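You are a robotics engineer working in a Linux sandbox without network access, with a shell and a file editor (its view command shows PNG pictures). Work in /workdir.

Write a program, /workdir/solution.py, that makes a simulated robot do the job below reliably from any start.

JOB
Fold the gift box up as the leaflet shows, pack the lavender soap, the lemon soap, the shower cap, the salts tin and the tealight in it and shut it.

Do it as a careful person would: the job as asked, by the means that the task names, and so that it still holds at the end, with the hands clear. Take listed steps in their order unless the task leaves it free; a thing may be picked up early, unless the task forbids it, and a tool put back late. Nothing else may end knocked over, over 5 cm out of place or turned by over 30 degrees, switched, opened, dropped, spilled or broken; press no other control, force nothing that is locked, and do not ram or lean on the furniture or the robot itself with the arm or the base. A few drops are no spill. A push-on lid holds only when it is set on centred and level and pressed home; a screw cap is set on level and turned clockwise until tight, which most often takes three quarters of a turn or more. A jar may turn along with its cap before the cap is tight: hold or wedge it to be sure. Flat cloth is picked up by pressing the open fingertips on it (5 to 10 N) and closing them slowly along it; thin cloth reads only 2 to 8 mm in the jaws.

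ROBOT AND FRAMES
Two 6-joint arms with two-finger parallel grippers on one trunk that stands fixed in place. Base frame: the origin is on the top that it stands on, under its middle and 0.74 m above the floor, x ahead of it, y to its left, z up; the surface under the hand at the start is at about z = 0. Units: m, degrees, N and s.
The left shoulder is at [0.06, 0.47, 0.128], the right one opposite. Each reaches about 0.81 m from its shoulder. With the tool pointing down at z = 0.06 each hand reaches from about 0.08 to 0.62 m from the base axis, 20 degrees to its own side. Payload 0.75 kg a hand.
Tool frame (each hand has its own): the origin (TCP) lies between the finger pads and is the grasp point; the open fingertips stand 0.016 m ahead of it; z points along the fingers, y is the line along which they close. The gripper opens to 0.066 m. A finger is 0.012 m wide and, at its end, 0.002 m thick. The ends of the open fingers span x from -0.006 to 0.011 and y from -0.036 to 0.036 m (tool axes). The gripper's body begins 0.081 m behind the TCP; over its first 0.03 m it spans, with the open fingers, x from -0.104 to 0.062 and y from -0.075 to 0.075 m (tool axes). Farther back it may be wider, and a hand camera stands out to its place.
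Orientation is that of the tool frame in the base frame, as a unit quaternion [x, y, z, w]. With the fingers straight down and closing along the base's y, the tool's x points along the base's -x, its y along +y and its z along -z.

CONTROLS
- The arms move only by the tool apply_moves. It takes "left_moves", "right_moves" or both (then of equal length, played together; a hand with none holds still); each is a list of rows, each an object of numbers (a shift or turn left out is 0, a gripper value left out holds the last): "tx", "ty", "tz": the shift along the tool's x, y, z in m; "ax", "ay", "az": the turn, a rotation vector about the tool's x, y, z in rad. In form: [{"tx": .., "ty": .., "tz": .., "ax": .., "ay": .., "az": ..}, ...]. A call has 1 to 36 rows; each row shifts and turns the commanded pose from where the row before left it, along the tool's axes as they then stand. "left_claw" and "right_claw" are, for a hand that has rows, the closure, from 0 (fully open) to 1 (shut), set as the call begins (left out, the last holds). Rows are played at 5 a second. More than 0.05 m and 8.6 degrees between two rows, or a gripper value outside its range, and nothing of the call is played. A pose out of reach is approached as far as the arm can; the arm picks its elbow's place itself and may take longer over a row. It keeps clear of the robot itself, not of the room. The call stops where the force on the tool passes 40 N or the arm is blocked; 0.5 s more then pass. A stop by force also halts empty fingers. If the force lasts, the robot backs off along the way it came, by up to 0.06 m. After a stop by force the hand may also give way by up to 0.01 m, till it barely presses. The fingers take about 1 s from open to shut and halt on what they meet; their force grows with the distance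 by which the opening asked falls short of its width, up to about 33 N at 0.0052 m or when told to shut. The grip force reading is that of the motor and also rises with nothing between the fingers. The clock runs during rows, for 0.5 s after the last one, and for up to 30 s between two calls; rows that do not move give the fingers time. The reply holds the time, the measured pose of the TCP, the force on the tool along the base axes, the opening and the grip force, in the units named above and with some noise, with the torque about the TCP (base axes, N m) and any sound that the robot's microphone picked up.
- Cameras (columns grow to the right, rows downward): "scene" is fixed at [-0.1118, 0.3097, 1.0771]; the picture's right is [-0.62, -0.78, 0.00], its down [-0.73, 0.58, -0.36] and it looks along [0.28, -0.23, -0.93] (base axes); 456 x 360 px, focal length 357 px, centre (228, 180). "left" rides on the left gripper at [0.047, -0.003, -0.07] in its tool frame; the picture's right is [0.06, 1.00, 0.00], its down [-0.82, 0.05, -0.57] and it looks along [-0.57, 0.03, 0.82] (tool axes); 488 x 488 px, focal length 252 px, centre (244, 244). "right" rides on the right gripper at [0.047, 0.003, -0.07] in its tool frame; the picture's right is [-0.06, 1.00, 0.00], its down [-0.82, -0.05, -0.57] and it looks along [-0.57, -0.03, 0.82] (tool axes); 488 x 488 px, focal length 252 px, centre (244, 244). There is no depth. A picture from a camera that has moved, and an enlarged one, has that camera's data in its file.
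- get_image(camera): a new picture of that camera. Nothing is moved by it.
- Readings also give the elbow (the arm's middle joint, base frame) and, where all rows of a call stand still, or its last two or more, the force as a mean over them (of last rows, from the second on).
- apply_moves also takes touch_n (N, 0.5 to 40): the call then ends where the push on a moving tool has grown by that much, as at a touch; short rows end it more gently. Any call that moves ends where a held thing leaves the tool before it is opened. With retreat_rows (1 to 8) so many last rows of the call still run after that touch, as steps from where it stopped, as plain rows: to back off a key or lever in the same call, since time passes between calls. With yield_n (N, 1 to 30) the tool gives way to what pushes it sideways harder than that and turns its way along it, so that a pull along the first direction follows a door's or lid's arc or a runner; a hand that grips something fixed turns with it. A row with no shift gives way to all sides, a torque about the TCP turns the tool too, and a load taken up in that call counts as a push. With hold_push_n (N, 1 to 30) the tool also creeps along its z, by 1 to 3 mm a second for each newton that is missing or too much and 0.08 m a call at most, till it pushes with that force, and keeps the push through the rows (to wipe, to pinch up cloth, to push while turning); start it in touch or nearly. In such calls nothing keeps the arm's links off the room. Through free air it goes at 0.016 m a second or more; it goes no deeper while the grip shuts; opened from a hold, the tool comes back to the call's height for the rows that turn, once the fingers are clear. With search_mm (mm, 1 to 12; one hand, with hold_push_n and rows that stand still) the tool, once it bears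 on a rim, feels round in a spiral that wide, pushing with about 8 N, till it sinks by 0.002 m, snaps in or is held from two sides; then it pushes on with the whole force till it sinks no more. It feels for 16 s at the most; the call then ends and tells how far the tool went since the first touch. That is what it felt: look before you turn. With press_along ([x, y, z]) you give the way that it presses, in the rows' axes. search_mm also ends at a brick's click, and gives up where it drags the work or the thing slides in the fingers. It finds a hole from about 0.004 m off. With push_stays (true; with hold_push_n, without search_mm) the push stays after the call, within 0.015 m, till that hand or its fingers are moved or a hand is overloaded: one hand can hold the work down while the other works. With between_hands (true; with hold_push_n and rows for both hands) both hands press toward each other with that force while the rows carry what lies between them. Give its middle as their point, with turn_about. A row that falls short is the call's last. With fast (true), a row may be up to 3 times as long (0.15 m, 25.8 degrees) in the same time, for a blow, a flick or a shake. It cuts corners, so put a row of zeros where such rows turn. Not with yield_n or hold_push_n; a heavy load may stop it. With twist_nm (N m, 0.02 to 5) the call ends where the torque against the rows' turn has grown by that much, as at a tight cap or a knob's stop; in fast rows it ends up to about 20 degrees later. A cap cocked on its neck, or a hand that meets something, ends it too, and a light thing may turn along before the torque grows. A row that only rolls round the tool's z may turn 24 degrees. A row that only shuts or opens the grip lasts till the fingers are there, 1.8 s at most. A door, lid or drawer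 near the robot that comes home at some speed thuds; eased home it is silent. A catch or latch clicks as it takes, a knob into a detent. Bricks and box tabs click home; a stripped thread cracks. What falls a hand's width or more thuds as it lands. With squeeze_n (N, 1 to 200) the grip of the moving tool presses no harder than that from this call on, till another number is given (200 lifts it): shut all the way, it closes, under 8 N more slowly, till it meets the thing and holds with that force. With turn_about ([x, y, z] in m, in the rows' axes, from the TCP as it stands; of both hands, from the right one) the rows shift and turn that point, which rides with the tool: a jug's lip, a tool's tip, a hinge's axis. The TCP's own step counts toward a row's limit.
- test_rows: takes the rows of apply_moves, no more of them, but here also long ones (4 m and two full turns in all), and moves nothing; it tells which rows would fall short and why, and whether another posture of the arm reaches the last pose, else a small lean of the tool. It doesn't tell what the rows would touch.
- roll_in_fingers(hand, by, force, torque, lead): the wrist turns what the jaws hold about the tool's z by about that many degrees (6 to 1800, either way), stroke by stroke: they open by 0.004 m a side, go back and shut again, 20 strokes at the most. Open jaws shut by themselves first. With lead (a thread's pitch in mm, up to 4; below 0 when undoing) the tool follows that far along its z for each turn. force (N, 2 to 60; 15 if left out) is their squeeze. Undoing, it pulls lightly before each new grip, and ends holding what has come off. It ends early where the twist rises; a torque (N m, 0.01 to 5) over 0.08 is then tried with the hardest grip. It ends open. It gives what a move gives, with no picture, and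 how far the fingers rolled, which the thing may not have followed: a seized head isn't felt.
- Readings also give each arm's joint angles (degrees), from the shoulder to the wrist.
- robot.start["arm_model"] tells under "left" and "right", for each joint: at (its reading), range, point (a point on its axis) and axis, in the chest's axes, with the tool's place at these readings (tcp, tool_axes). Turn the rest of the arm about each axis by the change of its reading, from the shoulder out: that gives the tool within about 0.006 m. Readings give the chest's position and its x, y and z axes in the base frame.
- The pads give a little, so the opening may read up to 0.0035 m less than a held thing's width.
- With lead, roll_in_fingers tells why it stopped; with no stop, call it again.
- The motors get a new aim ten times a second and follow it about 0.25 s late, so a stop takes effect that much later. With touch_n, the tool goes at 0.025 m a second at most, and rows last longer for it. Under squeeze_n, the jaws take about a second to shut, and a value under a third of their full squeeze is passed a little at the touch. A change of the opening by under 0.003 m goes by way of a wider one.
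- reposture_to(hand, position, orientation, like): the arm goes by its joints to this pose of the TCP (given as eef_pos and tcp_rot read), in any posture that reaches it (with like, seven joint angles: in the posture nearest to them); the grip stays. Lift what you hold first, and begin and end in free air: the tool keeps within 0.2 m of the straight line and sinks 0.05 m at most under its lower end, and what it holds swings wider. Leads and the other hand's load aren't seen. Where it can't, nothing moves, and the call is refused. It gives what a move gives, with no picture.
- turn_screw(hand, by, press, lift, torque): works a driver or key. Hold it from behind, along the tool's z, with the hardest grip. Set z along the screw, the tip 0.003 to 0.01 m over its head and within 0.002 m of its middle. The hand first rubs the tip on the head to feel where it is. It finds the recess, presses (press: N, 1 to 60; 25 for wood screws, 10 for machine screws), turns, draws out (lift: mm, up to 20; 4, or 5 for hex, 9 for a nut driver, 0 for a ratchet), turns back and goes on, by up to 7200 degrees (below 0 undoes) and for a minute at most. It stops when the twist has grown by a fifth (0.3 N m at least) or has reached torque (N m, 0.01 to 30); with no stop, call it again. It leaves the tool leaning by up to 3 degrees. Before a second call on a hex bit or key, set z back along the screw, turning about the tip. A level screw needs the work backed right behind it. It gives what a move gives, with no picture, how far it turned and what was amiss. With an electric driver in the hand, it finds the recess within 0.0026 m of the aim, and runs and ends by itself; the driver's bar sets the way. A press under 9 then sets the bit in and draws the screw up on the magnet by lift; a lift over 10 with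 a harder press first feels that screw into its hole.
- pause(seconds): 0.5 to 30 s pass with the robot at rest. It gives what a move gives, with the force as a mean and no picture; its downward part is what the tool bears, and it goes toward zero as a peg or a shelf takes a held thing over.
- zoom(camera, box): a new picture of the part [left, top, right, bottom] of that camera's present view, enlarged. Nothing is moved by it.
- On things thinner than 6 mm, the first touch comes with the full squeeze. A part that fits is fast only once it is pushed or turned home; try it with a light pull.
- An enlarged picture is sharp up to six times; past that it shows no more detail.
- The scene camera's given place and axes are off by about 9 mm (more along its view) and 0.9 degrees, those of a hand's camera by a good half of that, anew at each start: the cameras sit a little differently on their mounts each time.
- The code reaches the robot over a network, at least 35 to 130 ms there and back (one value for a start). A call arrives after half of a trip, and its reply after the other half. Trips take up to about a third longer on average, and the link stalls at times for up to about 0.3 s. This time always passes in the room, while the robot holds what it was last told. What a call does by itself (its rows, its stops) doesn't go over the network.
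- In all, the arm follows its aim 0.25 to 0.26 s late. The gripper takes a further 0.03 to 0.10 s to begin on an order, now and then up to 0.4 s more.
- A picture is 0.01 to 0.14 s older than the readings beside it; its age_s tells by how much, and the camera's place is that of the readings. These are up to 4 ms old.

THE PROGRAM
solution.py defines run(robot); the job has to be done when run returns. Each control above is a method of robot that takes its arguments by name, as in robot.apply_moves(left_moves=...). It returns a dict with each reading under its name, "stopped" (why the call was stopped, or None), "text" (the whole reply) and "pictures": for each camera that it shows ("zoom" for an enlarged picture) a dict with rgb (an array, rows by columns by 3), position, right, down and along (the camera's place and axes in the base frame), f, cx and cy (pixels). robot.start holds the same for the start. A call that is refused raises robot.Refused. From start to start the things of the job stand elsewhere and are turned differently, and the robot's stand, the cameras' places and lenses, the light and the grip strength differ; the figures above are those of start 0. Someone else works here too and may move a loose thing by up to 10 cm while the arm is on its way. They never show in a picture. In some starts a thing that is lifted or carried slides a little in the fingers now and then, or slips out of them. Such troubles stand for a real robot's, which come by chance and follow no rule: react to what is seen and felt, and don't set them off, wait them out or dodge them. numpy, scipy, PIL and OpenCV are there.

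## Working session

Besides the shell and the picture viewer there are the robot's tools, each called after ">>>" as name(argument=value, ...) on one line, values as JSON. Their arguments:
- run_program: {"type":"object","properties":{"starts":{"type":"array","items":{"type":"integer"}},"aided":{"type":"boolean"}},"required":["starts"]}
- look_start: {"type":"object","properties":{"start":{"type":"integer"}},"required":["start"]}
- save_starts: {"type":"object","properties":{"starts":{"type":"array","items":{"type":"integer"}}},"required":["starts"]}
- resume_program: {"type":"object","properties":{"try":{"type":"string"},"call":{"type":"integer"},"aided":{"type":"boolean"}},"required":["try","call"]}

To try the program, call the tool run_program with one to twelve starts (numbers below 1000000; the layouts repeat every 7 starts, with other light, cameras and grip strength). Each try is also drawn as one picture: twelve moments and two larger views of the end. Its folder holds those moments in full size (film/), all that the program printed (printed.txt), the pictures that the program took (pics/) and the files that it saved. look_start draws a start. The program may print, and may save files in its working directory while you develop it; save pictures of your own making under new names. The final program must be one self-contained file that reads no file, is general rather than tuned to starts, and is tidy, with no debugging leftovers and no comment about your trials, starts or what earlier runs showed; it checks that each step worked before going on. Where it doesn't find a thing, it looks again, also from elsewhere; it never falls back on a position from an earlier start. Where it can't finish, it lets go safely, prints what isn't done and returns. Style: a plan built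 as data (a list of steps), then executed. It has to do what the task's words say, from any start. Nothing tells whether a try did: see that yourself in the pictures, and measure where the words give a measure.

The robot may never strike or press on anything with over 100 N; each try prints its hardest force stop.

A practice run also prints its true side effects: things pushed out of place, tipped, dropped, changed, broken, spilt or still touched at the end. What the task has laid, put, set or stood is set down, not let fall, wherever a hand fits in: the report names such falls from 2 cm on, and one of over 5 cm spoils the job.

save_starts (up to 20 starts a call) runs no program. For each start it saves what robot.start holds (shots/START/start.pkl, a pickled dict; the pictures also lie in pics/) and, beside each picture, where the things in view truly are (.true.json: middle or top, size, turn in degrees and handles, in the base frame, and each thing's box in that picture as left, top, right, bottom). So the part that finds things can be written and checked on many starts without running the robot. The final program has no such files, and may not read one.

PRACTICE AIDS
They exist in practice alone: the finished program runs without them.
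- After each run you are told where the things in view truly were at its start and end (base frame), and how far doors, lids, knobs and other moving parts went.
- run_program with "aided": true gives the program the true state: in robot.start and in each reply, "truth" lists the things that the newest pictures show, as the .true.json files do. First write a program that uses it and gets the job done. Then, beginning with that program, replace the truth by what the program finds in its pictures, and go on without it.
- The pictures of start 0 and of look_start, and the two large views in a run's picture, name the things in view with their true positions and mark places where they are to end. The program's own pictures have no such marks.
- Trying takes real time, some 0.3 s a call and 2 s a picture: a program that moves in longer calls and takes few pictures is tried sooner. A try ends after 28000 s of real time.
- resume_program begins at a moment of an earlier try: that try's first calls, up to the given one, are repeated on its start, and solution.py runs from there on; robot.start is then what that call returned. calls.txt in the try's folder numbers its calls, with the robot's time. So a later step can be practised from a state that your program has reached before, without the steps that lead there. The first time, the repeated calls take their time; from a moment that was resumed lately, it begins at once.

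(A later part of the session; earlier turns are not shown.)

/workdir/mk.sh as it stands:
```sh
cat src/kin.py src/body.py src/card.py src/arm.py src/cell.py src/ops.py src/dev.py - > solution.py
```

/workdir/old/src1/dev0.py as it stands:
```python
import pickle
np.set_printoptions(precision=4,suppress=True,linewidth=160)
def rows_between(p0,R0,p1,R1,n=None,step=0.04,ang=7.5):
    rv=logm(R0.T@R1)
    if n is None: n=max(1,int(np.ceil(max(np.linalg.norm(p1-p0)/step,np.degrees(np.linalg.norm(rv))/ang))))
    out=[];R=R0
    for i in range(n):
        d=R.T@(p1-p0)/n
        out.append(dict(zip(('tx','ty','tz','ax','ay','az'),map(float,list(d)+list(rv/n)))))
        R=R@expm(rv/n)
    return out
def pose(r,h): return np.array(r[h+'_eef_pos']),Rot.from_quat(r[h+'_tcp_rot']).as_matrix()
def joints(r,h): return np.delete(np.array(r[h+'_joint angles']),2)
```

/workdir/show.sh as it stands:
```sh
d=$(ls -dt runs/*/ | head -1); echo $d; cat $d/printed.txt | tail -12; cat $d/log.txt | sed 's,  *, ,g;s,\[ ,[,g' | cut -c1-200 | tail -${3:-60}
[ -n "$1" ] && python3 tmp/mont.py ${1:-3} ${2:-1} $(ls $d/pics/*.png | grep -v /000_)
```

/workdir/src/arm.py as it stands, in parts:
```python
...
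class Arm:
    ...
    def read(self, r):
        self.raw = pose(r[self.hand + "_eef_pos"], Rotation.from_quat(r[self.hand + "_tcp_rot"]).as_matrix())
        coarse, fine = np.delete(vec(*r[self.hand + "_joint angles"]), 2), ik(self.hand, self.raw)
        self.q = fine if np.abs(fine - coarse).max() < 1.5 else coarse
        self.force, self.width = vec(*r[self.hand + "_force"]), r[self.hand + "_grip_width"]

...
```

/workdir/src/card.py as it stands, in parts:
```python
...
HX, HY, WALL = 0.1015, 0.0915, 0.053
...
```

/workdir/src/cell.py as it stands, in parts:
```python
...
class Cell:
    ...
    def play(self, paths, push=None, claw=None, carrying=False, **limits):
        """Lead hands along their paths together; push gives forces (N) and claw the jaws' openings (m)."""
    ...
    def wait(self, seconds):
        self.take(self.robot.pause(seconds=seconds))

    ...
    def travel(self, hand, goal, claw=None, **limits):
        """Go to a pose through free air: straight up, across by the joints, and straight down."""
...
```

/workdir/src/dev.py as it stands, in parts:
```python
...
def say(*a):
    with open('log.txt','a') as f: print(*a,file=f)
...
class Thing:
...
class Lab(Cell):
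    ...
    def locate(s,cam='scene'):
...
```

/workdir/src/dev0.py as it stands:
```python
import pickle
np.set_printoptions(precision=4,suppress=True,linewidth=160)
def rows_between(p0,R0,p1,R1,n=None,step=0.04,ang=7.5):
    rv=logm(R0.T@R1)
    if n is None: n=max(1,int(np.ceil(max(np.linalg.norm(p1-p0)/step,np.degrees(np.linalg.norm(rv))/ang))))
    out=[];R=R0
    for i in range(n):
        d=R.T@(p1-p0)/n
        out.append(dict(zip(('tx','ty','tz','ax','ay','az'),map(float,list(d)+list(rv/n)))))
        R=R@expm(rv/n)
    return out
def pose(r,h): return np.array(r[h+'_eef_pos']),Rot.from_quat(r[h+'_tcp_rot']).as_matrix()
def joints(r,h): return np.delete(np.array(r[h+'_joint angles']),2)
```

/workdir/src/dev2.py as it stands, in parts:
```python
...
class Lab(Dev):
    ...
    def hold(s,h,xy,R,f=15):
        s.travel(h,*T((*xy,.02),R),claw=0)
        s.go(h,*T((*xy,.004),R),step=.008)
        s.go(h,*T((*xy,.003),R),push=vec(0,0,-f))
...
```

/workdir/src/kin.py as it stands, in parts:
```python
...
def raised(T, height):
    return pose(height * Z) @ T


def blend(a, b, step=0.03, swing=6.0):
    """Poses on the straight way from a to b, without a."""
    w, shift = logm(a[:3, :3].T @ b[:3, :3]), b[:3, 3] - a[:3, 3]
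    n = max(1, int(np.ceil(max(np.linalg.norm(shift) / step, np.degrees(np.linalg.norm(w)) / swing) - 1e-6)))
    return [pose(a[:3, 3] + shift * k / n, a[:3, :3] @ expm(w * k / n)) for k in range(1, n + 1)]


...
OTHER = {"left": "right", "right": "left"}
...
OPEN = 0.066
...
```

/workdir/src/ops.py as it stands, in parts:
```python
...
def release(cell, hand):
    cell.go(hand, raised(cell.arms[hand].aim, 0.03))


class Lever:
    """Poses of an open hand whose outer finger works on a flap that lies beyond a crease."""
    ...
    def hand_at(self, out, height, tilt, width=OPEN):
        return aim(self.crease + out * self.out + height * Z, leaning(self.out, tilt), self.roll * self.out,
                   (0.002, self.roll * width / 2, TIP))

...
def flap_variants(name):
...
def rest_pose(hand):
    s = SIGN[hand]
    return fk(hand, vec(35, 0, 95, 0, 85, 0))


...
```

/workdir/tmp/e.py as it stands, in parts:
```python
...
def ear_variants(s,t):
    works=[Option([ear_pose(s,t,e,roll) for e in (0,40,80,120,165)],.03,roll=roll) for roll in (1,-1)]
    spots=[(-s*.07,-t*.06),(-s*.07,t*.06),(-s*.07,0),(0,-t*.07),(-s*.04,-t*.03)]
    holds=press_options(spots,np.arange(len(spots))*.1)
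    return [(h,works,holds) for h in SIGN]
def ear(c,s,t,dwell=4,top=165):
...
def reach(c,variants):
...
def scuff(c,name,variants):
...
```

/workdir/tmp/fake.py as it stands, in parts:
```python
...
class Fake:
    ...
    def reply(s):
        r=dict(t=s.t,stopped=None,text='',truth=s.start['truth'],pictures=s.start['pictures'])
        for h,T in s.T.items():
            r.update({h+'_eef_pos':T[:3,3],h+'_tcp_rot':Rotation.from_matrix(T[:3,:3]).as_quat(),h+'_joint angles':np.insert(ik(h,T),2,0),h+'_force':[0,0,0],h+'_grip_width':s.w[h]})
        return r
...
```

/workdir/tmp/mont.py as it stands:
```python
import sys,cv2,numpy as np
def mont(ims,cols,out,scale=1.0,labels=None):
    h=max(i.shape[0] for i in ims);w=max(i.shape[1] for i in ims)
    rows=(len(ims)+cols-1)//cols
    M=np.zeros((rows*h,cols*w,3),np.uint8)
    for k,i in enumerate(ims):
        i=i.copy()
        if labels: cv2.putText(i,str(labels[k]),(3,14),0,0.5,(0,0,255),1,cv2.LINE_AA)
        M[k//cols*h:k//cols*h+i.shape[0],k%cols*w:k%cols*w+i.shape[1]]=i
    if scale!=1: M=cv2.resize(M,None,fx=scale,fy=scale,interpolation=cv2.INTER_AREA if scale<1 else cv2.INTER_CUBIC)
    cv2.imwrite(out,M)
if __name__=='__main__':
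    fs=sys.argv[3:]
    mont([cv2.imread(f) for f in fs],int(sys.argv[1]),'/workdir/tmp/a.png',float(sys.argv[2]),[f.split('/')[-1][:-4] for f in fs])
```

```bash
cd /workdir; sh show.sh 3 0.7 50
```

```text
runs/046_start4/
165 r t235 err [-1. 0.6 1.5] F [-1. -3. -0.] w 30.4 
 * 166 right [0.265 -0.176] -5.8 0 {'inner': 62.1, 'top': 83.9, 'front': 88.0, 'side+': 88.6, 'side-': 88.6}
167 r t237 err [-1.1 0.9 2.2] F [-0. -1. 1.] w 29.9 
 * 168 right [0.265 -0.176] -5.8 0 {'inner': 68.6, 'front': 88.5, 'top': 87.7, 'side+': 89.0, 'side-': 89.0}
169 r t238 err [-1.3 2.3 2.4] F [1. 3. 1.] w 20.1 
 * 170 right [0.265 -0.176] -5.8 0 {'inner': 84.6, 'top': 82.0}
171 r t240 err [-1.9 8.3 5.2] F [1. 9. -1.] w 12.1 
 * 172 right [0.264 -0.179] -5.8 1 {'front': 89.6, 'inner': 105.6, 'back': 0.8, 'top': 70.0}
ight_gripper_force: 18.7
right_joint angles: [46.2, -1.2, 0.0, 133.2, 0.7, 46.0, 48.9]
right_elbow: [0.0974, -0.4327, 0.4295]
right joints allow a turn about the tool's z of: [120.0, -220.0]
chest position: [0.0002, -0.0, 0.1279]
chest axes: [[1.0, 0.0, 0.0001], [0.0, 1.0, 0.0], [-0.0001, 0.0, 1.0]]
173 r t242 err [-0.7 -1.8 1.4] F [-1. -7. -1.] w 25.7 
 * 174 right [0.264 -0.179] -5.8 0 {'inner': 106.8, 'back': 0.3}
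175 r t244 err [-1.6 1.4 1.5] F [1. 2. -2.] w 24.8 
 * 176 right [0.264 -0.179] -5.8 0 {}
```

```bash
cd /workdir; cat tmp/x1.py - > tmp/e.py <<'EOF'
def run(robot):
    c=Lab(robot,('046_start4',172)); hand='right'; F=Lever((0,-HY),-Y,0,-1); B=c.box
    def go(pts,w,**k):
        c.play({hand:[B@F.hand_at(u,z,t,w) for u,z,t in pts]},None,{hand:w},**k)
        say(c.reply['right_gripper_force'])
        c.locate(hand)
    c.wait(6); say(c.reply['right_grip_width'],c.reply['text'][-200:]); c.locate(hand)
    go([(-.002,.008,0)]*3,0,squeeze_n=200)
    go([(-.002,.008,t) for t in (4,8,4,0,-4,-8,-4,0)],0)
    go([(-.002,.014,0)]*3,0)
    go([(-.002,.004,0)]*3,0)
    go([(.0015,.01,0)]*3,.025)
    c.play({hand:blend(c.arms[hand].aim,raised(c.arms[hand].aim,.07))})
    c.locate(hand)
EOF
sh mk.sh < tmp/e.py
```

```text
(no output)
```

>>> resume_program(try="046_start4", call=172, aided=true)

```text
start 4: the program ran to its end; ended at 259 s after 14 calls; force stops 0; side effects: welcome back is still touched; picture: runs/047_start4/film.png
truly, at the start (base frame, m): gift box middle [0.229, -0.203, 0.002], turned -8.0 degrees; lavender soap middle [0.191, 0.353, 0.01], turned 120.0 degrees; gift box inside top [0.229, -0.201, 0.003], turned -8.0 degrees; lemon soap middle [0.132, 0.243, 0.01], turned -162.0 degrees; shower cap middle [0.236, 0.468, 0.009], turned -178.0 degrees; salts tin middle [0.221, 0.24, 0.01], turned 62.0 degrees; tealight middle [0.394, 0.271, 0.009], turned 116.0 degrees; gift box right front ear middle [0.339, -0.337, 0.002], turned to -0.0 degrees (shut 90.0, open 0.0); gift box inner wall middle [0.204, -0.379, 0.002], turned to -0.0 degrees (shut 90.0, open 0.0); gift box wall top middle [0.208, -0.35, 0.002], turned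 to -0.0 degrees (shut 90.0, open 0.0); gift box front wall middle [0.212, -0.32, 0.002], turned to -0.0 degrees (shut 90.0, open 0.0); gift box right side middle [0.355, -0.221, 0.002], turned to 0.0 degrees (shut 90.0, open 0.0); gift box left front ear middle [0.085, -0.301, 0.002], turned to -0.0 degrees (shut 90.0, open 0.0); gift box right back ear middle [0.372, -0.105, 0.002], turned to 0.0 degrees (shut 90.0, open 0.0)
truly, at the end (base frame, m): gift box middle [0.264, -0.179, 0.002], turned -6.0 degrees; lavender soap middle [0.191, 0.353, 0.01], turned 120.0 degrees; gift box inside top [0.264, -0.177, 0.003], turned -6.0 degrees; lemon soap middle [0.132, 0.243, 0.01], turned -162.0 degrees; shower cap middle [0.236, 0.468, 0.009], turned -178.0 degrees; salts tin middle [0.221, 0.24, 0.01], turned 62.0 degrees; tealight middle [0.394, 0.271, 0.009], turned 116.0 degrees; gift box back wall middle [0.275, -0.061, 0.002], turned to 0.1 degrees (shut 90.0, open 0.0); gift box wall top middle [0.255, -0.267, 0.055], turned to 82.0 degrees (shut 90.0, open 0.0); gift box inner wall middle [0.256, -0.263, 0.029], turned to 97.1 degrees (shut 90.0, open 0.0); gift box front wall middle [0.255, -0.27, 0.028], turned to 89.5 degrees (shut 90.0, open 0.0); gift box left back ear middle [0.167, -0.052, 0.028], turned to -12.1 degrees (shut 90.0, open 0.0); gift box lid middle [0.286, 0.051, 0.002], turned to -0.1 degrees (shut 90.0, open 0.0); gift box left side middle [0.162, -0.169, 0.028], turned to 88.9 degrees (shut 90.0, open 0.0); gift box right side middle [0.365, -0.189, 0.028], turned to 88.9 degrees (shut 90.0, open 0.0); gift box left lid wing middle [0.169, 0.066, 0.002], turned to 0.1 degrees (shut 90.0, open 0.0)
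truly, parts that move: gift box right front ear turns from 90 (shut) to 0 (open) degrees: -0 at the start, -0 to -0 on the way, -0 at the end; gift box inner wall turns from 90 (shut) to 0 (open) degrees: -0 at the start, -0 to 107.1 on the way, 97.1 at the end; gift box wall top turns from 90 (shut) to 0 (open) degrees: -0 at the start, -0 to 87.7 on the way, 82 at the end; gift box front wall turns from 90 (shut) to 0 (open) degrees: -0 at the start, -0 to 89.8 on the way, 89.5 at the end; gift box right side turns from 90 (shut) to 0 (open) degrees: 0 at the start, 0 to 89 on the way, 88.9 at the end; gift box left front ear turns from 90 (shut) to 0 (open) degrees: -0 at the start, -0 to -0 on the way, -0 at the end; gift box right back ear turns from 90 (shut) to 0 (open) degrees: 0 at the start, -5.4 to 0 on the way, -5.4 at the end; gift box back wall turns from 90 (shut) to 0 (open) degrees: 0.1 at the start, 0.1 to 2.2 on the way, 0.1 at the end
```

```bash
cd /workdir; sh show.sh 3 0.7 50
```

```text
runs/047_start4/
0.0087 t angles: [46.1, -1.2, 0.0, 133.2, 0.4, 46.4, 49.1]
right_elbow: [0.0978, -0.4313, 0.4282]
chest position: [0.0002, -0.0, 0.1279]
chest axes: [[1.0, 0.0, 0.0001], [0.0, 1.0, 0.0], [-0.0001, 0.0, 1.0]]
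 * 174 right [0.264 -0.179] -5.8 1 {'inner': 107.1, 'top': 73.1}
175 r t249 err [-1.3 1.5 2.2] F [-0. 1. 2.] w 9.0 
12.2
 * 176 right [0.264 -0.179] -5.8 0 {'inner': 103.2, 'back': 0.1, 'top': 77.1}
177 r t252 err [-1.3 1.6 1.4] F [2. 3. -2.] w 8.4 ['heard: click, click']
20.2
 * 178 right [0.264 -0.179] -5.8 0 {'inner': 99.2, 'top': 81.3}
179 r t254 err [-1. 2.5 1.5] F [1. 4. -3.] w 8.7 
21.1
 * 180 right [0.264 -0.179] -5.8 2 {'back': 2.2}
181 r t255 err [-1. 2. 4.8] F [-3. -3. 19.] w 8.5 
20.9
 * 182 right [0.264 -0.179] -5.8 0 {'inner': 98.5, 'back': 0.1, 'top': 81.9}
183 r t257 err [-1.1 0.8 0.9] F [0. -1. 0.] w 25.4 
0.2
 * 184 right [0.264 -0.179] -5.8 0 {'inner': 97.1}
185 r t259 err [-1.5 2. 0.7] F [1. 1. -1.] w 25.1 
 * 186 right [0.264 -0.179] -5.8 0 {}
```

```bash
cd /workdir
cat >> tmp/x1.py <<'EOF'
def roll5(c,hand,F,look=True):
    B=c.box; H=c.arms[OTHER[hand]]; out=B[:3,:3]@F.out; A=c.arms[hand]
    def go(pts,w,**k):
        c.play({hand:[B@F.hand_at(u,z,t,w) for u,z,t in pts]},None,{hand:w},**k)
        if look: c.locate(hand)
    go([(.052,.013,8),(.045,.022,8),(.035,.032,8),(.024,.039,8),(.013,.042,8),(.004,.042,8),(0,.042,8)]+[(0,.042,8)]*8,OPEN)
    go([(.02,.042,8),(.045,.045,8),(.055,.075,8),(.055,.11,12),(.08,.10,20),(.09,.07,26),(.085,.058,26)],OPEN)
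    go([(.07,.052,26),(.055,.049,26),(.04,.046,26)],.045)
    go([(.03,.043,26),(.02,.041,26),(.01,.041,26),(.002,.041,26)],.045)
    go([(.002,.041,20),(.002,.041,12),(.002,.041,5)],.04)
    go([(.002,.034,0)],.035)
    go([(.002,.026,0),(.002,.018,0),(.002,.008,0)],.03)
    go([(.002,.008,0)],.018)
    go([(-.002,.008,0)]*4,0,squeeze_n=200)
    for k in range(4):
        go([(-.002,.008,t) for t in (4,8,4,0,-4,-8,-4,0)*2],0)
        if 'click' in c.reply['text']: break
    go([(.008,.01,0)]*3,.025)
    c.play({hand:blend(c.arms[hand].aim,raised(c.arms[hand].aim,.07))})
    c.locate(hand)
EOF
cat tmp/x1.py - > tmp/e.py <<'EOF'
def run(robot):
    c=Lab(robot,('039_start4',95)); hand='right'; F=Lever((0,-HY),-Y,0,-1); B=c.box
    roll5(c,hand,F)
EOF
sh mk.sh < tmp/e.py
```

```text
(no output)
```

>>> resume_program(try="039_start4", call=95, aided=true)

```text
start 4: the program crashed; ended at 177 s after 7 calls; force stops 1, the hardest at 46 N; side effects: welcome inner is still touched; picture: runs/048_start4/film.png
truly, at the start (base frame, m): gift box middle [0.229, -0.203, 0.002], turned -8.0 degrees; lavender soap middle [0.191, 0.353, 0.01], turned 120.0 degrees; gift box inside top [0.229, -0.201, 0.003], turned -8.0 degrees; lemon soap middle [0.132, 0.243, 0.01], turned -162.0 degrees; shower cap middle [0.236, 0.468, 0.009], turned -178.0 degrees; salts tin middle [0.221, 0.24, 0.01], turned 62.0 degrees; tealight middle [0.394, 0.271, 0.009], turned 116.0 degrees; gift box right front ear middle [0.339, -0.337, 0.002], turned to -0.0 degrees (shut 90.0, open 0.0); gift box inner wall middle [0.204, -0.379, 0.002], turned to -0.0 degrees (shut 90.0, open 0.0); gift box wall top middle [0.208, -0.35, 0.002], turned to -0.0 degrees (shut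 90.0, open 0.0); gift box front wall middle [0.212, -0.32, 0.002], turned to -0.0 degrees (shut 90.0, open 0.0); gift box right side middle [0.355, -0.221, 0.002], turned to 0.0 degrees (shut 90.0, open 0.0); gift box left front ear middle [0.085, -0.301, 0.002], turned to -0.0 degrees (shut 90.0, open 0.0); gift box right back ear middle [0.372, -0.105, 0.002], turned to 0.0 degrees (shut 90.0, open 0.0)
truly, at the end (base frame, m): gift box middle [0.271, -0.161, 0.002], turned -7.0 degrees; lavender soap middle [0.191, 0.353, 0.01], turned 120.0 degrees; gift box inside top [0.271, -0.159, 0.003], turned -7.0 degrees; lemon soap middle [0.132, 0.243, 0.01], turned -162.0 degrees; shower cap middle [0.236, 0.468, 0.009], turned -178.0 degrees; salts tin middle [0.221, 0.24, 0.01], turned 62.0 degrees; tealight middle [0.394, 0.271, 0.009], turned 116.0 degrees; gift box inner wall middle [0.258, -0.257, 0.068], turned to -4.4 degrees (shut 90.0, open 0.0); gift box wall top middle [0.256, -0.278, 0.048], turned to 84.6 degrees (shut 90.0, open 0.0); gift box back wall middle [0.286, -0.044, 0.002], turned to 0.1 degrees (shut 90.0, open 0.0); gift box front wall middle [0.257, -0.267, 0.024], turned to 56.3 degrees (shut 90.0, open 0.0); gift box right front ear middle [0.337, -0.264, 0.033], turned to 79.9 degrees (shut 90.0, open 0.0); gift box left front ear middle [0.18, -0.244, 0.034], turned to 79.4 degrees (shut 90.0, open 0.0); gift box right back ear middle [0.394, -0.059, 0.027], turned to -4.5 degrees (shut 90.0, open 0.0); gift box left back ear middle [0.174, -0.031, 0.026], turned to -11.1 degrees (shut 90.0, open 0.0); gift box right side middle [0.377, -0.175, 0.028], turned to 78.0 degrees (shut 90.0, open 0.0)
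truly, parts that move: gift box right front ear turns from 90 (shut) to 0 (open) degrees: -0 at the start, -0 to 93.9 on the way, 79.9 at the end; gift box inner wall turns from 90 (shut) to 0 (open) degrees: -0 at the start, -4.6 to 9.4 on the way, -4.4 at the end; gift box wall top turns from 90 (shut) to 0 (open) degrees: -0 at the start, -0 to 84.7 on the way, 84.6 at the end; gift box front wall turns from 90 (shut) to 0 (open) degrees: -0 at the start, -0 to 87.2 on the way, 56.3 at the end; gift box right side turns from 90 (shut) to 0 (open) degrees: 0 at the start, 0 to 84.5 on the way, 78 at the end; gift box left front ear turns from 90 (shut) to 0 (open) degrees: -0 at the start, -0 to 94.7 on the way, 79.4 at the end; gift box right back ear turns from 90 (shut) to 0 (open) degrees: 0 at the start, -4.5 to 0 on the way, -4.5 at the end; gift box back wall turns from 90 (shut) to 0 (open) degrees: 0.3 at the start, 0.1 to 2.8 on the way, 0.1 at the end
Traceback (most recent call last):
  File "solution.py", line 855, in run
    roll5(c,hand,F)
    ~~~~~^^^^^^^^^^
  File "solution.py", line 841, in roll5
    go([(.03,.043,26),(.02,.041,26),(.01,.041,26),(.002,.041,26)],.045)
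    ~~^^^^^^^^^^^^^^^^^^^^^^^^^^^^^^^^^^^^^^^^^^^^^^^^^^^^^^^^^^^^^^^^^
  File "solution.py", line 836, in go
    c.play({hand:[B@F.hand_at(u,z,t,w) for u,z,t in pts]},None,{hand:w},**k)
    ~~~~~~^^^^^^^^^^^^^^^^^^^^^^^^^^^^^^^^^^^^^^^^^^^^^^^^^^^^^^^^^^^^^^^^^^
  File "solution.py", line 638, in play
    try: Cell.play(s,paths,*a,**k)
         ~~~~~~~~~^^^^^^^^^^^^^^^^
  File "solution.py", line 402, in play
    raise Trouble(self.reply["stopped"])
<run_path>.Trouble: stopped in row 4 (right hand): the force on the tool passed its limit at 46 N (the readings are from after the stop); the commanded pose is now the measured one
```

```bash
cd /workdir; sh show.sh 4 0.6 50
```

```text
runs/048_start4/
  File "solution.py", line 841, in roll5
    go([(.03,.043,26),(.02,.041,26),(.01,.041,26),(.002,.041,26)],.045)
    ~~^^^^^^^^^^^^^^^^^^^^^^^^^^^^^^^^^^^^^^^^^^^^^^^^^^^^^^^^^^^^^^^^^
  File "solution.py", line 836, in go
    c.play({hand:[B@F.hand_at(u,z,t,w) for u,z,t in pts]},None,{hand:w},**k)
    ~~~~~~^^^^^^^^^^^^^^^^^^^^^^^^^^^^^^^^^^^^^^^^^^^^^^^^^^^^^^^^^^^^^^^^^^
  File "solution.py", line 638, in play
    try: Cell.play(s,paths,*a,**k)
         ~~~~~~~~~^^^^^^^^^^^^^^^^
  File "solution.py", line 402, in play
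    raise Trouble(self.reply["stopped"])
<run_path>.Trouble: stopped in row 4 (right hand): the force on the tool passed its limit at 46 N (the readings are from after the stop); the commanded pose is now the measured one
96 r t171 err [2.4 -2.7 0.3] F [1. -3. 3.] w 65.8 
 * 97 right [0.27 -0.162] -7.6 0 {'top': 48.4, 'front': 87.2, 'front ear+': 93.9, 'front ear-': 94.7, 'back ear+': -4.5, 'back ear-': -11.1, 'side+': 79.2}
98 r t174 err [0.2 1.4 1.5] F [-0. -0. 1.] w 65.4 
 * 99 right [0.27 -0.162] -7.6 0 {'top': 52.3, 'front': 36.0, 'front ear+': 78.1, 'front ear-': 77.9}
100 r t175 err [0.4 0.8 1.3] F [-2. -3. 1.] w 44.6 
 * 101 right [0.27 -0.162] -7.6 0 {'top': 55.1, 'front': 42.4}
102 r t177 err [0.7 -20.8 12. ] F [-3. -4. 10.] w 47.5 stopped in row 4 (right hand): the force on the tool passed its limit at 46 N (the readings are from after the stop); the commanded pose is now t
TEXT [] [34. -16. 142. 30. 39. 17.]
```

```bash
cd /workdir; head -62 runs/039_start4/log.txt | sed 's,  *, ,g;s,\[ ,[,g' | cut -c1-170
```

```text
7 r t11 err [-0.2 -0.9 0.7] F [0. 1. 1.] w 0.0 
8 r t13 err [-0.6 -3.4 -0.5] F [-2. -6. 19.] w 0.0 
9 r t14 err [0.9 0.4 -0.4] F [-2. -1. 3.] w 0.0 
10 r t16 err [0.7 0.4 -0.5] F [0. 1. -2.] w 0.0 
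 * 11 scene [0.269 -0.16 ] -6.3 0 {}
===== side+
engage right 1.1 [0.135 -0.038 0.0188] [-0.0763 -0.0337 0.0174] [0.3954 -0.3954 -0.829 ]
12 r t18 err [1.3 2.5 4.2] F [-1. -0. 0.] w 65.9 
13 l t25 err [4. 2. -4.1] F [0. -4. 2.] w 0.0 
14 l t26 err [1. 4. 1.7] F [-2. 5. 27.] w 0.0 
15 r t28 err [-0.1 -1.9 -0.2] F [-1. -1. 13.] w 64.7 
16 r t30 err [0.2 -2.6 0.2] F [15. 1. -0.] w 65.8 
16 l t30 err [0.9 2.6 1.6] F [-7. -0. 22.] w 0.0 
17 r t33 err [-11.8 1.3 -2.4] F [2. 2. 0.] w 65.7 
 * 18 right [0.268 -0.163] -6.9 0 {'side+': 6.1}
19 r t34 err [0.1 -0.2 1.5] F [-3. -3. 0.] w 65.7 
19 l t34 err [0.5 2.3 1.6] F [-1. 5. 19.] w 0.0 
 * 20 right [0.269 -0.163] -6.9 0 {}
21 r t36 err [-0.6 -0.6 0.6] F [3. 0. -2.] w 65.7 
21 l t36 err [0.5 2.1 1.7] F [-3. 10. 18.] w 0.0 
22 r t40 err [4.6 -0.2 7.5] F [2. -1. 12.] w 65.7 
 * 23 right [0.268 -0.163] -6.9 0 {'side+': 141.4, 'front ear+': -13.8, 'back ear+': -13.8}
25 r t52 err [-0.3 -0.2 0.9] F [2. 2. -1.] w 65.7 
 * 26 right [0.268 -0.163] -6.9 0 {'side+': 84.8, 'front ear+': -6.4, 'back ear+': -6.4}
===== side-
engage right 3.24 [-0.135 0.032 0.0188] [0.07 0.0589 0.0213] [-0. -0.5592 -0.829 ]
27 l t54 err [-0.8 2.1 -5.2] F [0. -3. -1.] w 0.0 
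28 r t57 err [-0.2 1.5 -0.6] F [0. 1. -0.] w 65.7 
29 l t60 err [-0.3 0.9 1.4] F [3. -3. -1.] w 0.0 
30 r t62 err [3.9 -2.4 -3. ] F [-1. 1. 1.] w 65.7 
31 l t64 err [-0.3 3.3 2.4] F [-3. 6. 21.] w 0.0 
32 r t66 err [-0.5 -4.1 -0.5] F [-1. -5. 12.] w 65.7 
33 r t68 err [0.9 -3.9 -0.1] F [-11. -6. 3.] w 65.7 
33 l t68 err [0.2 2.7 2.1] F [5. 4. 23.] w 0.0 
34 r t70 err [12. -2.2 0.7] F [-0. 1. -0.] w 65.7 
 * 35 right [0.268 -0.161] -7.4 0 {'side-': 7.5}
36 r t72 err [1.3 -4.3 -3.6] F [0. -1. 1.] w 65.7 
36 l t72 err [0.6 2.1 2.2] F [-5. 5. 17.] w 0.0 
 * 37 right [0.269 -0.161] -7.4 0 {}
38 r t74 err [1.3 -2.5 -0.9] F [-3. -2. 0.] w 65.7 
38 l t74 err [0.8 2. 2.2] F [-3. 6. 20.] w 0.0 
39 r t78 err [-5.5 0. 9. ] F [-8. -6. 15.] w 65.7 
 * 40 right [0.27 -0.161] -7.6 0 {'side-': 145.8, 'back ear-': -24.4, 'front ear-': -24.4}
42 r t83 err [-0.9 -1. -2.1] F [0. 1. -1.] w 65.7 
 * 43 right [0.27 -0.161] -7.6 0 {'side-': 84.1, 'back ear-': -12.5, 'front ear-': -12.6}
===== ear 1 -1
engage right 0.88 [0.1041 -0.1325 0.053 ] [-0.0665 0.0635 0.021 ] [-0.2185 -0.2185 -0.9511]
44 l t85 err [2. 0.7 -1.8] F [-1. -1. -2.] w 0.0 
45 r t88 err [-0.3 2.3 0.1] F [2. 1. 2.] w 29.7 
46 l t91 err [1.1 -0.1 -1.8] F [1. -1. -0.] w 0.0 
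47 l t92 err [0.4 2.5 1.7] F [-1. 5. 24.] w 0.0 
48 r t94 err [-0.9 0.1 0.4] F [1. 1. 1.] w 29.7 
49 r t96 err [-0.6 -0.3 0.3] F [-4. -1. 1.] w 2.6 
50 r t99 err [-3.9 1.5 1.6] F [-4. -0. 1.] w 2.0 
 * 51 right [0.269 -0.159] -7.4 0 {'front ear+': 79.1, 'side+': 88.8}
52 r t102 err [-3.9 3.6 1.3] F [-4. 2. -1.] w 2.0 
 * 53 right [0.269 -0.16 ] -7.6 0 {'front ear+': 139.0}
55 r t107 err [-4.5 1.6 1.4] F [-4. 2. 2.] w 2.1 
56 r t109 err [-1.2 0.5 -0.5] F [0. -1. -3.] w 25.0 
 * 57 right [0.269 -0.16 ] -7.6 0 {'front ear+': 78.4, 'side+': 85.1}
===== ear -1 -1
engage right 1.78 [-0.1041 -0.1365 0.053 ] [0. 0.0789 0.0174] [-0. -0.5592 -0.829 ]
```

```bash
cd /workdir; cat >> tmp/x1.py <<'EOF'
def flap(c,name,top,dwell):
    hand,L=scuff(c,name,flap_variants(name)); B=c.box; out=B[:3,:3]@L.out; r=L.length; H=c.arms[OTHER[hand]]
    c.play({hand:[B@L.at(0,r+.011,5,.008),B@L.at(0,r+.008,5,.002),B@L.at(0,r+.004,5,.001),B@L.at(0,r,5,.001)],H.hand:[H.aim]},{hand:-3*out,H.hand:-14*Z})
    def at(a): return B@L.at(a,np.interp(a,[0,40,90],[r,r-.005,r-.012]),np.interp(a,[40,90,130,160],[5,10,6,1]),.001)
    c.play({hand:[at(a) for a in np.linspace(0,top,15)[1:]]},{hand:-2*out})
    c.locate(hand); c.wait(dwell)
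    c.play({hand:[at(a) for a in np.linspace(top,85,6)[1:]]+[B@L.at(80,r+.025,10)]})
    c.locate(hand)
EOF
cat tmp/x1.py - > tmp/e.py <<'EOF'
def run(robot):
    c=Lab(robot,('047_start4',186))
    for s in (1,-1):
        reach(c,ear_variants(s,1)); ear(c,s,1,6,165)
    for name,top,dwell in (('wing+',155,4),('wing-',168,4),('flap',172,8)):
        reach(c,flap_variants(name)); flap(c,name,top,dwell)
    for a in c.arms.values():
        if a.push.any(): release(c,a.hand)
        c.travel(a.hand,rest_pose(a.hand))
    c.locate()
EOF
sh mk.sh < tmp/e.py
```

```text
(no output)
```

>>> resume_program(try="047_start4", call=186, aided=true)

```text
start 4: the program crashed; ended at 293 s after 11 calls; force stops 1, the hardest at 40 N; side effects: none; picture: runs/049_start4/film.png
truly, at the start (base frame, m): gift box middle [0.229, -0.203, 0.002], turned -8.0 degrees; lavender soap middle [0.191, 0.353, 0.01], turned 120.0 degrees; gift box inside top [0.229, -0.201, 0.003], turned -8.0 degrees; lemon soap middle [0.132, 0.243, 0.01], turned -162.0 degrees; shower cap middle [0.236, 0.468, 0.009], turned -178.0 degrees; salts tin middle [0.221, 0.24, 0.01], turned 62.0 degrees; tealight middle [0.394, 0.271, 0.009], turned 116.0 degrees; gift box right front ear middle [0.339, -0.337, 0.002], turned to -0.0 degrees (shut 90.0, open 0.0); gift box inner wall middle [0.204, -0.379, 0.002], turned to -0.0 degrees (shut 90.0, open 0.0); gift box wall top middle [0.208, -0.35, 0.002], turned to -0.0 degrees (shut 90.0, open 0.0); gift box front wall middle [0.212, -0.32, 0.002], turned to -0.0 degrees (shut 90.0, open 0.0); gift box right side middle [0.355, -0.221, 0.002], turned to 0.0 degrees (shut 90.0, open 0.0); gift box left front ear middle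 [0.085, -0.301, 0.002], turned to -0.0 degrees (shut 90.0, open 0.0); gift box right back ear middle [0.372, -0.105, 0.002], turned to 0.0 degrees (shut 90.0, open 0.0)
truly, at the end (base frame, m): gift box middle [0.248, -0.135, 0.002], turned -7.0 degrees; lavender soap middle [0.191, 0.353, 0.01], turned 120.0 degrees; gift box inside top [0.248, -0.133, 0.003], turned -7.0 degrees; lemon soap middle [0.132, 0.243, 0.01], turned -162.0 degrees; shower cap middle [0.236, 0.468, 0.009], turned -178.0 degrees; salts tin middle [0.221, 0.258, 0.01], turned 54.0 degrees; tealight middle [0.394, 0.271, 0.009], turned 116.0 degrees; gift box right back ear middle [0.365, -0.03, 0.028], turned to -5.4 degrees (shut 90.0, open 0.0); gift box left side middle [0.146, -0.124, 0.028], turned to 88.9 degrees (shut 90.0, open 0.0); gift box inner wall middle [0.238, -0.219, 0.029], turned to 97.4 degrees (shut 90.0, open 0.0); gift box wall top middle [0.238, -0.223, 0.055], turned to 81.8 degrees (shut 90.0, open 0.0); gift box right lid wing middle [0.391, 0.085, 0.002], turned to 0.3 degrees (shut 90.0, open 0.0); gift box back wall middle [0.261, -0.018, 0.002], turned to 0.0 degrees (shut 90.0, open 0.0); gift box right front ear middle [0.31, -0.231, 0.029], turned to 89.6 degrees (shut 90.0, open 0.0); gift box right side middle [0.349, -0.147, 0.028], turned to 88.9 degrees (shut 90.0, open 0.0); gift box left back ear middle [0.153, -0.007, 0.028], turned to -12.1 degrees (shut 90.0, open 0.0)
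truly, parts that move: gift box right front ear turns from 90 (shut) to 0 (open) degrees: -0 at the start, -0 to 89.6 on the way, 89.6 at the end; gift box inner wall turns from 90 (shut) to 0 (open) degrees: -0 at the start, -0 to 107.1 on the way, 97.4 at the end; gift box wall top turns from 90 (shut) to 0 (open) degrees: -0 at the start, -0 to 81.8 on the way, 81.8 at the end; gift box front wall turns from 90 (shut) to 0 (open) degrees: -0 at the start, -0 to 89.8 on the way, 89.5 at the end; gift box right side turns from 90 (shut) to 0 (open) degrees: 0 at the start, 0 to 88.9 on the way, 88.9 at the end; gift box left front ear turns from 90 (shut) to 0 (open) degrees: -0 at the start, -0 to -0 on the way, -0 at the end; gift box right back ear turns from 90 (shut) to 0 (open) degrees: 0 at the start, -5.4 to 0 on the way, -5.4 at the end; gift box back wall turns from 90 (shut) to 0 (open) degrees: 0.8 at the start, 0 to 2.2 on the way, 0 at the end
Traceback (most recent call last):
  File "solution.py", line 864, in run
    reach(c,ear_variants(s,1)); ear(c,s,1,6,165)
                                ~~~^^^^^^^^^^^^^
  File "solution.py", line 697, in ear
    hand,w=engage(c,ear_variants(s,t)); B=c.box
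           ~~~~~~^^^^^^^^^^^^^^^^^^^^^
  File "solution.py", line 590, in engage
    cell.go(holder, cell.box @ hold.keys[0], step=0.008, push=-14 * Z)
    ~~~~~~~^^^^^^^^^^^^^^^^^^^^^^^^^^^^^^^^^^^^^^^^^^^^^^^^^^^^^^^^^^^
  File "solution.py", line 407, in go
    self.play({hand: blend(self.arms[hand].aim, goal, step)}, {hand: push},
    ~~~~~~~~~^^^^^^^^^^^^^^^^^^^^^^^^^^^^^^^^^^^^^^^^^^^^^^^^^^^^^^^^^^^^^^
  File "solution.py", line 638, in play
    try: Cell.play(s,paths,*a,**k)
         ~~~~~~~~~^^^^^^^^^^^^^^^^
  File "solution.py", line 402, in play
    raise Trouble(self.reply["stopped"])
<run_path>.Trouble: stopped in row 3 (left hand): the force on the tool passed its limit at 40 N (the readings are from after the stop); the commanded pose is now the measured one
```

```bash
cd /workdir; sh show.sh "" 0.6 200 | grep -v "^[0-9]* [lr] t" | cut -c1-170
```

```text
runs/049_start4/
    ~~~~~~~^^^^^^^^^^^^^^^^^^^^^^^^^^^^^^^^^^^^^^^^^^^^^^^^^^^^^^^^^^^
  File "solution.py", line 407, in go
    self.play({hand: blend(self.arms[hand].aim, goal, step)}, {hand: push},
    ~~~~~~~~~^^^^^^^^^^^^^^^^^^^^^^^^^^^^^^^^^^^^^^^^^^^^^^^^^^^^^^^^^^^^^^
              None if claw is None else {hand: claw}, **limits)
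              ^^^^^^^^^^^^^^^^^^^^^^^^^^^^^^^^^^^^^^^^^^^^^^^^^
  File "solution.py", line 638, in play
    try: Cell.play(s,paths,*a,**k)
         ~~~~~~~~~^^^^^^^^^^^^^^^^
  File "solution.py", line 402, in play
    raise Trouble(self.reply["stopped"])
<run_path>.Trouble: stopped in row 3 (left hand): the force on the tool passed its limit at 40 N (the readings are from after the stop); the commanded pose is now the mea
shove (np.float64(-0.02), np.float64(0.040000000000000036))
 * 194 scene [0.247 -0.135] -6.5 0 {}
===== ear 1 1
engage right 3.72 [0.1041 0.1325 0.053 ] [-0.0435 -0.0265 0.0188] [0.2185 -0.2185 -0.9511]
```

```bash
cd /workdir; python3 - <<'EOF'
s=open('src/ops.py').read()
s=s.replace("""    cell.go(holder, cell.box @ hold.keys[0], step=0.008, push=-14 * Z)
    return""","""    cell.go(holder, cell.box @ hold.keys[0], step=0.008, push=-3 * Z)
    cell.go(holder, cell.box @ hold.keys[0], step=0.008, push=-12 * Z)
    return""")
open('src/ops.py','w').write(s)
EOF
sed -i 's/-14\*Z/-12*Z/g' tmp/x1.py
cat tmp/x1.py - > tmp/e.py <<'EOF'
def run(robot):
    c=Lab(robot,('049_start4',194))
    c.items['salts tin']=Thing([.221,.258])
    for s in (1,-1):
        reach(c,ear_variants(s,1)); ear(c,s,1,6,165)
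    for name,top,dwell in (('wing+',155,4),('wing-',168,4),('flap',172,8)):
        reach(c,flap_variants(name)); flap(c,name,top,dwell)
    for a in c.arms.values():
        if a.push.any(): release(c,a.hand)
        c.travel(a.hand,rest_pose(a.hand))
    c.locate()
EOF
sh mk.sh < tmp/e.py
```

```text
(no output)
```

>>> resume_program(try="049_start4", call=194, aided=true)

```text
start 4: the program crashed; ended at 318 s after 14 calls; force stops 0; side effects: welcome is still touched; picture: runs/050_start4/film.png
truly, at the start (base frame, m): gift box middle [0.229, -0.203, 0.002], turned -8.0 degrees; lavender soap middle [0.191, 0.353, 0.01], turned 120.0 degrees; gift box inside top [0.229, -0.201, 0.003], turned -8.0 degrees; lemon soap middle [0.132, 0.243, 0.01], turned -162.0 degrees; shower cap middle [0.236, 0.468, 0.009], turned -178.0 degrees; salts tin middle [0.221, 0.24, 0.01], turned 62.0 degrees; tealight middle [0.394, 0.271, 0.009], turned 116.0 degrees; gift box right front ear middle [0.339, -0.337, 0.002], turned to -0.0 degrees (shut 90.0, open 0.0); gift box inner wall middle [0.204, -0.379, 0.002], turned to -0.0 degrees (shut 90.0, open 0.0); gift box wall top middle [0.208, -0.35, 0.002], turned to -0.0 degrees (shut 90.0, open 0.0); gift box front wall middle [0.212, -0.32, 0.002], turned to -0.0 degrees (shut 90.0, open 0.0); gift box right side middle [0.355, -0.221, 0.002], turned to 0.0 degrees (shut 90.0, open 0.0); gift box left front ear middle [0.085, -0.301, 0.002], turned to -0.0 degrees (shut 90.0, open 0.0); gift box right back ear middle [0.372, -0.105, 0.002], turned to 0.0 degrees (shut 90.0, open 0.0)
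truly, at the end (base frame, m): gift box middle [0.248, -0.136, 0.002], turned -6.0 degrees; lavender soap middle [0.191, 0.353, 0.01], turned 120.0 degrees; gift box inside top [0.249, -0.134, 0.003], turned -6.0 degrees; lemon soap middle [0.132, 0.243, 0.01], turned -162.0 degrees; shower cap middle [0.236, 0.468, 0.009], turned -178.0 degrees; salts tin middle [0.221, 0.257, 0.01], turned 51.0 degrees; tealight middle [0.394, 0.271, 0.009], turned 116.0 degrees; gift box left side middle [0.147, -0.125, 0.028], turned to 88.8 degrees (shut 90.0, open 0.0); gift box right back ear middle [0.33, -0.055, 0.028], turned to 88.6 degrees (shut 90.0, open 0.0); gift box inner wall middle [0.239, -0.22, 0.029], turned to 97.3 degrees (shut 90.0, open 0.0); gift box wall top middle [0.239, -0.224, 0.055], turned to 81.8 degrees (shut 90.0, open 0.0); gift box back wall middle [0.261, -0.018, 0.002], turned to 0.1 degrees (shut 90.0, open 0.0); gift box right side middle [0.35, -0.147, 0.028], turned to 89.2 degrees (shut 90.0, open 0.0); gift box right front ear middle [0.311, -0.231, 0.028], turned to 89.6 degrees (shut 90.0, open 0.0); gift box left back ear middle [0.153, -0.008, 0.028], turned to -12.1 degrees (shut 90.0, open 0.0); gift box lid middle [0.273, 0.094, 0.002], turned to -0.1 degrees (shut 90.0, open 0.0)
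truly, parts that move: gift box right front ear turns from 90 (shut) to 0 (open) degrees: -0 at the start, -0 to 89.6 on the way, 89.6 at the end; gift box inner wall turns from 90 (shut) to 0 (open) degrees: -0 at the start, -0 to 97.4 on the way, 97.3 at the end; gift box wall top turns from 90 (shut) to 0 (open) degrees: -0 at the start, -0 to 81.8 on the way, 81.8 at the end; gift box front wall turns from 90 (shut) to 0 (open) degrees: -0 at the start, -0 to 89.5 on the way, 89.5 at the end; gift box right side turns from 90 (shut) to 0 (open) degrees: 0 at the start, 0 to 89.2 on the way, 89.2 at the end; gift box left front ear turns from 90 (shut) to 0 (open) degrees: -0 at the start, -0 to -0 on the way, -0 at the end; gift box right back ear turns from 90 (shut) to 0 (open) degrees: 0 at the start, -5.4 to 164.9 on the way, 88.6 at the end; gift box back wall turns from 90 (shut) to 0 (open) degrees: 0.1 at the start, 0 to 0.1 on the way, 0.1 at the end
Traceback (most recent call last):
  File "solution.py", line 866, in run
    reach(c,ear_variants(s,1)); ear(c,s,1,6,165)
                                ~~~^^^^^^^^^^^^^
  File "solution.py", line 698, in ear
    hand,w=engage(c,ear_variants(s,t)); B=c.box
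           ~~~~~~^^^^^^^^^^^^^^^^^^^^^
  File "solution.py", line 574, in engage
    raise Trouble("no way to reach")
<run_path>.Trouble: no way to reach
```

```bash
cd /workdir; sh show.sh "" 0.6 200 | grep -v "^[0-9]* [lr] t" | cut -c1-170
```

```text
runs/050_start4/
  File "<frozen runpy>", line 88, in _run_code
  File "solution.py", line 866, in run
    reach(c,ear_variants(s,1)); ear(c,s,1,6,165)
                                ~~~^^^^^^^^^^^^^
  File "solution.py", line 698, in ear
    hand,w=engage(c,ear_variants(s,t)); B=c.box
           ~~~~~~^^^^^^^^^^^^^^^^^^^^^
  File "solution.py", line 574, in engage
    raise Trouble("no way to reach")
<run_path>.Trouble: no way to reach
===== ear 1 1
engage right 3.72 [0.1041 0.1325 0.053 ] [-0.0435 -0.0265 0.0188] [0.2185 -0.2185 -0.9511]
TEXT [] [80. 57. 31. -9. 75. -63.]
 * 202 right [0.248 -0.136] -6.3 0 {'back ear+': 78.5}
 * 204 right [0.248 -0.136] -6.3 0 {'back ear+': 164.7}
 * 208 right [0.248 -0.136] -6.3 0 {'back ear+': 88.6, 'side+': 89.2, 'front ear+': 89.6}
===== ear -1 1
```

```bash
cd /workdir; cat tmp/map.py; cat tmp/calib.py; ls tmp
```

```text
import pickle,json,glob,sys
exec(open('src/kin.py').read()); exec(open('src/card.py').read())
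sys.path.insert(0,'tmp'); from mont import mont
ims=[]
for L in range(7):
    things={}
    for n in (L,L+7):
        for f in glob.glob(f'shots/{n}/pics/*.true.json'):
            t=json.load(open(f)); t=t if isinstance(t,list) else t['things']
            for x in t: things[x['name']]=x
    s=pickle.load(open(f'shots/{L}/start.pkl','rb')); c=s['pictures']['scene']
    m=-1 if L in(0,2,5) else 1
    S=450
    xs,ys=np.meshgrid(0.6-np.arange(int(.85*S))/S,(0.6-np.arange(int(1.2*S))/S)*m,indexing='ij')
    P=np.stack([xs,ys,0*xs],-1)-c['position']; w=P@c['along']
    im=cv2.remap(np.ascontiguousarray(c['rgb'][...,::-1]),np.float32(P@c['right']/w*c['f']+c['cx']),np.float32(P@c['down']/w*c['f']+c['cy']),cv2.INTER_LINEAR)
    def px(x,y): return int((0.6-y*m)*S),int((0.6-x)*S)
    for g in np.arange(-.2,.61,.1):
        for h in np.arange(-.6,.61,.1): cv2.circle(im,px(g,h),1,(0,0,255),-1)
    cv2.circle(im,px(0,0),4,(0,255,255),1)
    for y in(.47,-.47): cv2.circle(im,px(.06,y),4,(0,255,255),1)
    print(L,{k[:8]:(v['centre'][0],round(m*v['centre'][1],3),v['yaw']) for k,v in things.items() if not k.startswith('gift box ')})
    ims.append(im)
mont(ims,3,'tmp/a.png',1,list(range(7)))
import sys
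exec(open('/workdir/src/kin.py').read()+open('/workdir/src/card.py').read()+open('/workdir/src/dev0.py').read())
sys.path.insert(0,'/workdir/tmp')
from mont import mont
from scipy.optimize import least_squares
def proj(P,C,Rc,pic):
    d=(P-C)@Rc
    return np.c_[d[:,0]/d[:,2]*pic['f']+pic['cx'],d[:,1]/d[:,2]*pic['f']+pic['cy']],d[:,2]
def samp(im,uv): return cv2.remap(im,np.float32(uv[...,0]-.5),np.float32(uv[...,1]-.5),cv2.INTER_LINEAR,borderMode=cv2.BORDER_REPLICATE)
def fitcam(pic,c,yaw,draw=False):
    rgb=pic['rgb'].astype('f4'); teal=rgb[...,1]-rgb[...,0]; lum=rgb.mean(2)
    dark=cv2.dilate(((rgb.max(2)<75)&(teal<18)).astype('u1'),np.ones((3,3)))
    dark=cv2.dilate(cv2.morphologyEx(dark,cv2.MORPH_OPEN,np.ones((9,9))),np.ones((5,5))).astype('f4')
    Rb=rz(yaw); C0=Rb.T@(pic['position']-c); R0=Rb.T@np.array([pic['right'],pic['down'],pic['along']]).T
    x=np.zeros(6)
    cam=lambda x:(C0+x[:3],expm(x[3:])@R0)
    out3=np.c_[S_OUT,np.zeros(len(S_OUT))]
    for rng in (30,20,14,10,6,4,3,3,3):
        C,Rc=cam(x)
        P=np.c_[S_XY,np.full(len(S_XY),CARD)]
        P[(((C-P)*out3).sum(1)>0)&(S_CREASE<0),2]=0
        uv,z=proj(P,C,Rc,pic)
        tang=proj(P+0.001*np.c_[-S_OUT[:,1],S_OUT[:,0],0*z],C,Rc,pic)[0]-uv
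        n=np.c_[tang[:,1],-tang[:,0]]; n/=np.linalg.norm(n,axis=1)[:,None]
        n*=np.sign(((proj(P+0.001*out3,C,Rc,pic)[0]-uv)*n).sum(1))[:,None]
        tang/=np.linalg.norm(tang,axis=1)[:,None]
        free=np.ones(len(P),bool)
        for nm in NAMES: free&=~inside(PANELS[nm][3],S_XY+0.004*S_OUT)
        ok=(z>0.02)&(uv>4).all(1)&(uv<484).all(1)&((free&(S_CREASE<0))|((S_CREASE>=0)&(rng<=4)))
        ts=np.arange(-rng-3,rng+3.01,.5)
        U=uv[:,None]+ts[None,:,None]*n[:,None]
        T=np.mean([samp(teal,U+k*tang[:,None]) for k in(-1.5,0,1.5)],0); L=np.mean([samp(lum,U+k*tang[:,None]) for k in(-3,-1.5,0,1.5,3)],0); D=samp(dark,U)
        g=(T[:,4:-8]+T[:,5:-7]-T[:,7:-5]-T[:,8:-4])/2
        cr=((L[:,:-12]+L[:,12:])/2-(L[:,5:-7]+L[:,6:-6]+L[:,7:-5])/3)*5
        g=np.where((S_CREASE>=0)[:,None],cr,g)
        g[D[:,6:-6]>0]=0
        k=np.clip((g*(1-.3*np.abs(ts[6:-6])/rng)).argmax(1),1,g.shape[1]-2); i=np.arange(len(k))
        a,b,cc=g[i,k-1],g[i,k],g[i,k+1]
        off=ts[6:-6][k]+.5*np.clip((a-cc)/(2*(a-2*b+cc)-1e-6),-1,1)
        ok&=(b>15)&(a>0)&(cc>0)
        tgt=uv+off[:,None]*n
        def res(x):
            r=((proj(P[ok],*cam(x),pic)[0]-tgt[ok])*n[ok]).sum(1)
            return np.r_[r,x[:3]/0.01*.3,x[3:]/0.06*.3]
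        s=least_squares(res,x,loss='cauchy',f_scale=max(.5,rng/6),x_scale=[.01]*3+[.05]*3); x=s.x
    C,Rc=cam(x); r=res(x)[:-6]
    cov=np.linalg.inv(s.jac.T@s.jac)
    im=None
    if draw:
        im=np.ascontiguousarray(pic['rgb'][...,::-1])
        for u,o in zip(proj(P,C,Rc,pic)[0],ok):
            if np.abs(u).max()<1e3: cv2.circle(im,tuple(np.int32((u-.5)*16)),16,(0,255,255) if o else (0,0,255),-1,cv2.LINE_AA,4)
    return Rb@C+c,Rb@Rc,ok.sum(),np.median(np.abs(r)),np.sqrt(np.diag(cov)),im,(np.nonzero(ok)[0],r,z[ok],n[ok])
if __name__=='__main__':
  allr=[]
  for run in ('006_start4','006_start11'):
    log=pickle.load(open(f'/workdir/runs/{run}/log.pkl','rb')); ims=[]
    for r in log:
        h=r['hand']; pic=r['pictures'][h]
        C,Rc,n,m,sd,im,det=fitcam(pic,vec(.229,-.2025,0),-8.2,True); ims.append(im)
        p,R=pose(r,h); R0=np.array([pic['right'],pic['down'],pic['along']]).T
        dR=Rc@R0.T; pt=C+dR@(p-pic['position'])
        print(h[0],n,round(m,2),'tcp',np.round((pt-p)*1000,1),'rot(tool)',np.round(R.T@np.degrees(logm(dR)),1),'sd',np.round(sd[:3].max()*1000,1),np.round(joints(r,h)))
        allr.append(dict(run=run,h=h,C=C,Rc=Rc,n=n,m=m,sd=sd,q=joints(r,h),p=p,R=R,C0=pic['position'],R0=R0,det=det,cmd=r['cmd']))
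    mont(ims[::3],4,f'/workdir/tmp/{run}.png',.8)
  pickle.dump(allr,open('/workdir/tmp/cal.pkl','wb'))
006_start11.png
006_start4.png
a.png
b.png
cal.pkl
cal2.py
cal3.py
calib.py
e.py
e2.py
fake.py
fr.py
fr2.py
guard.py
l.py
map.py
mont.py
probe.py
rect.py
sc0.png
sc4.png
t.py
why.py
x1.py
```

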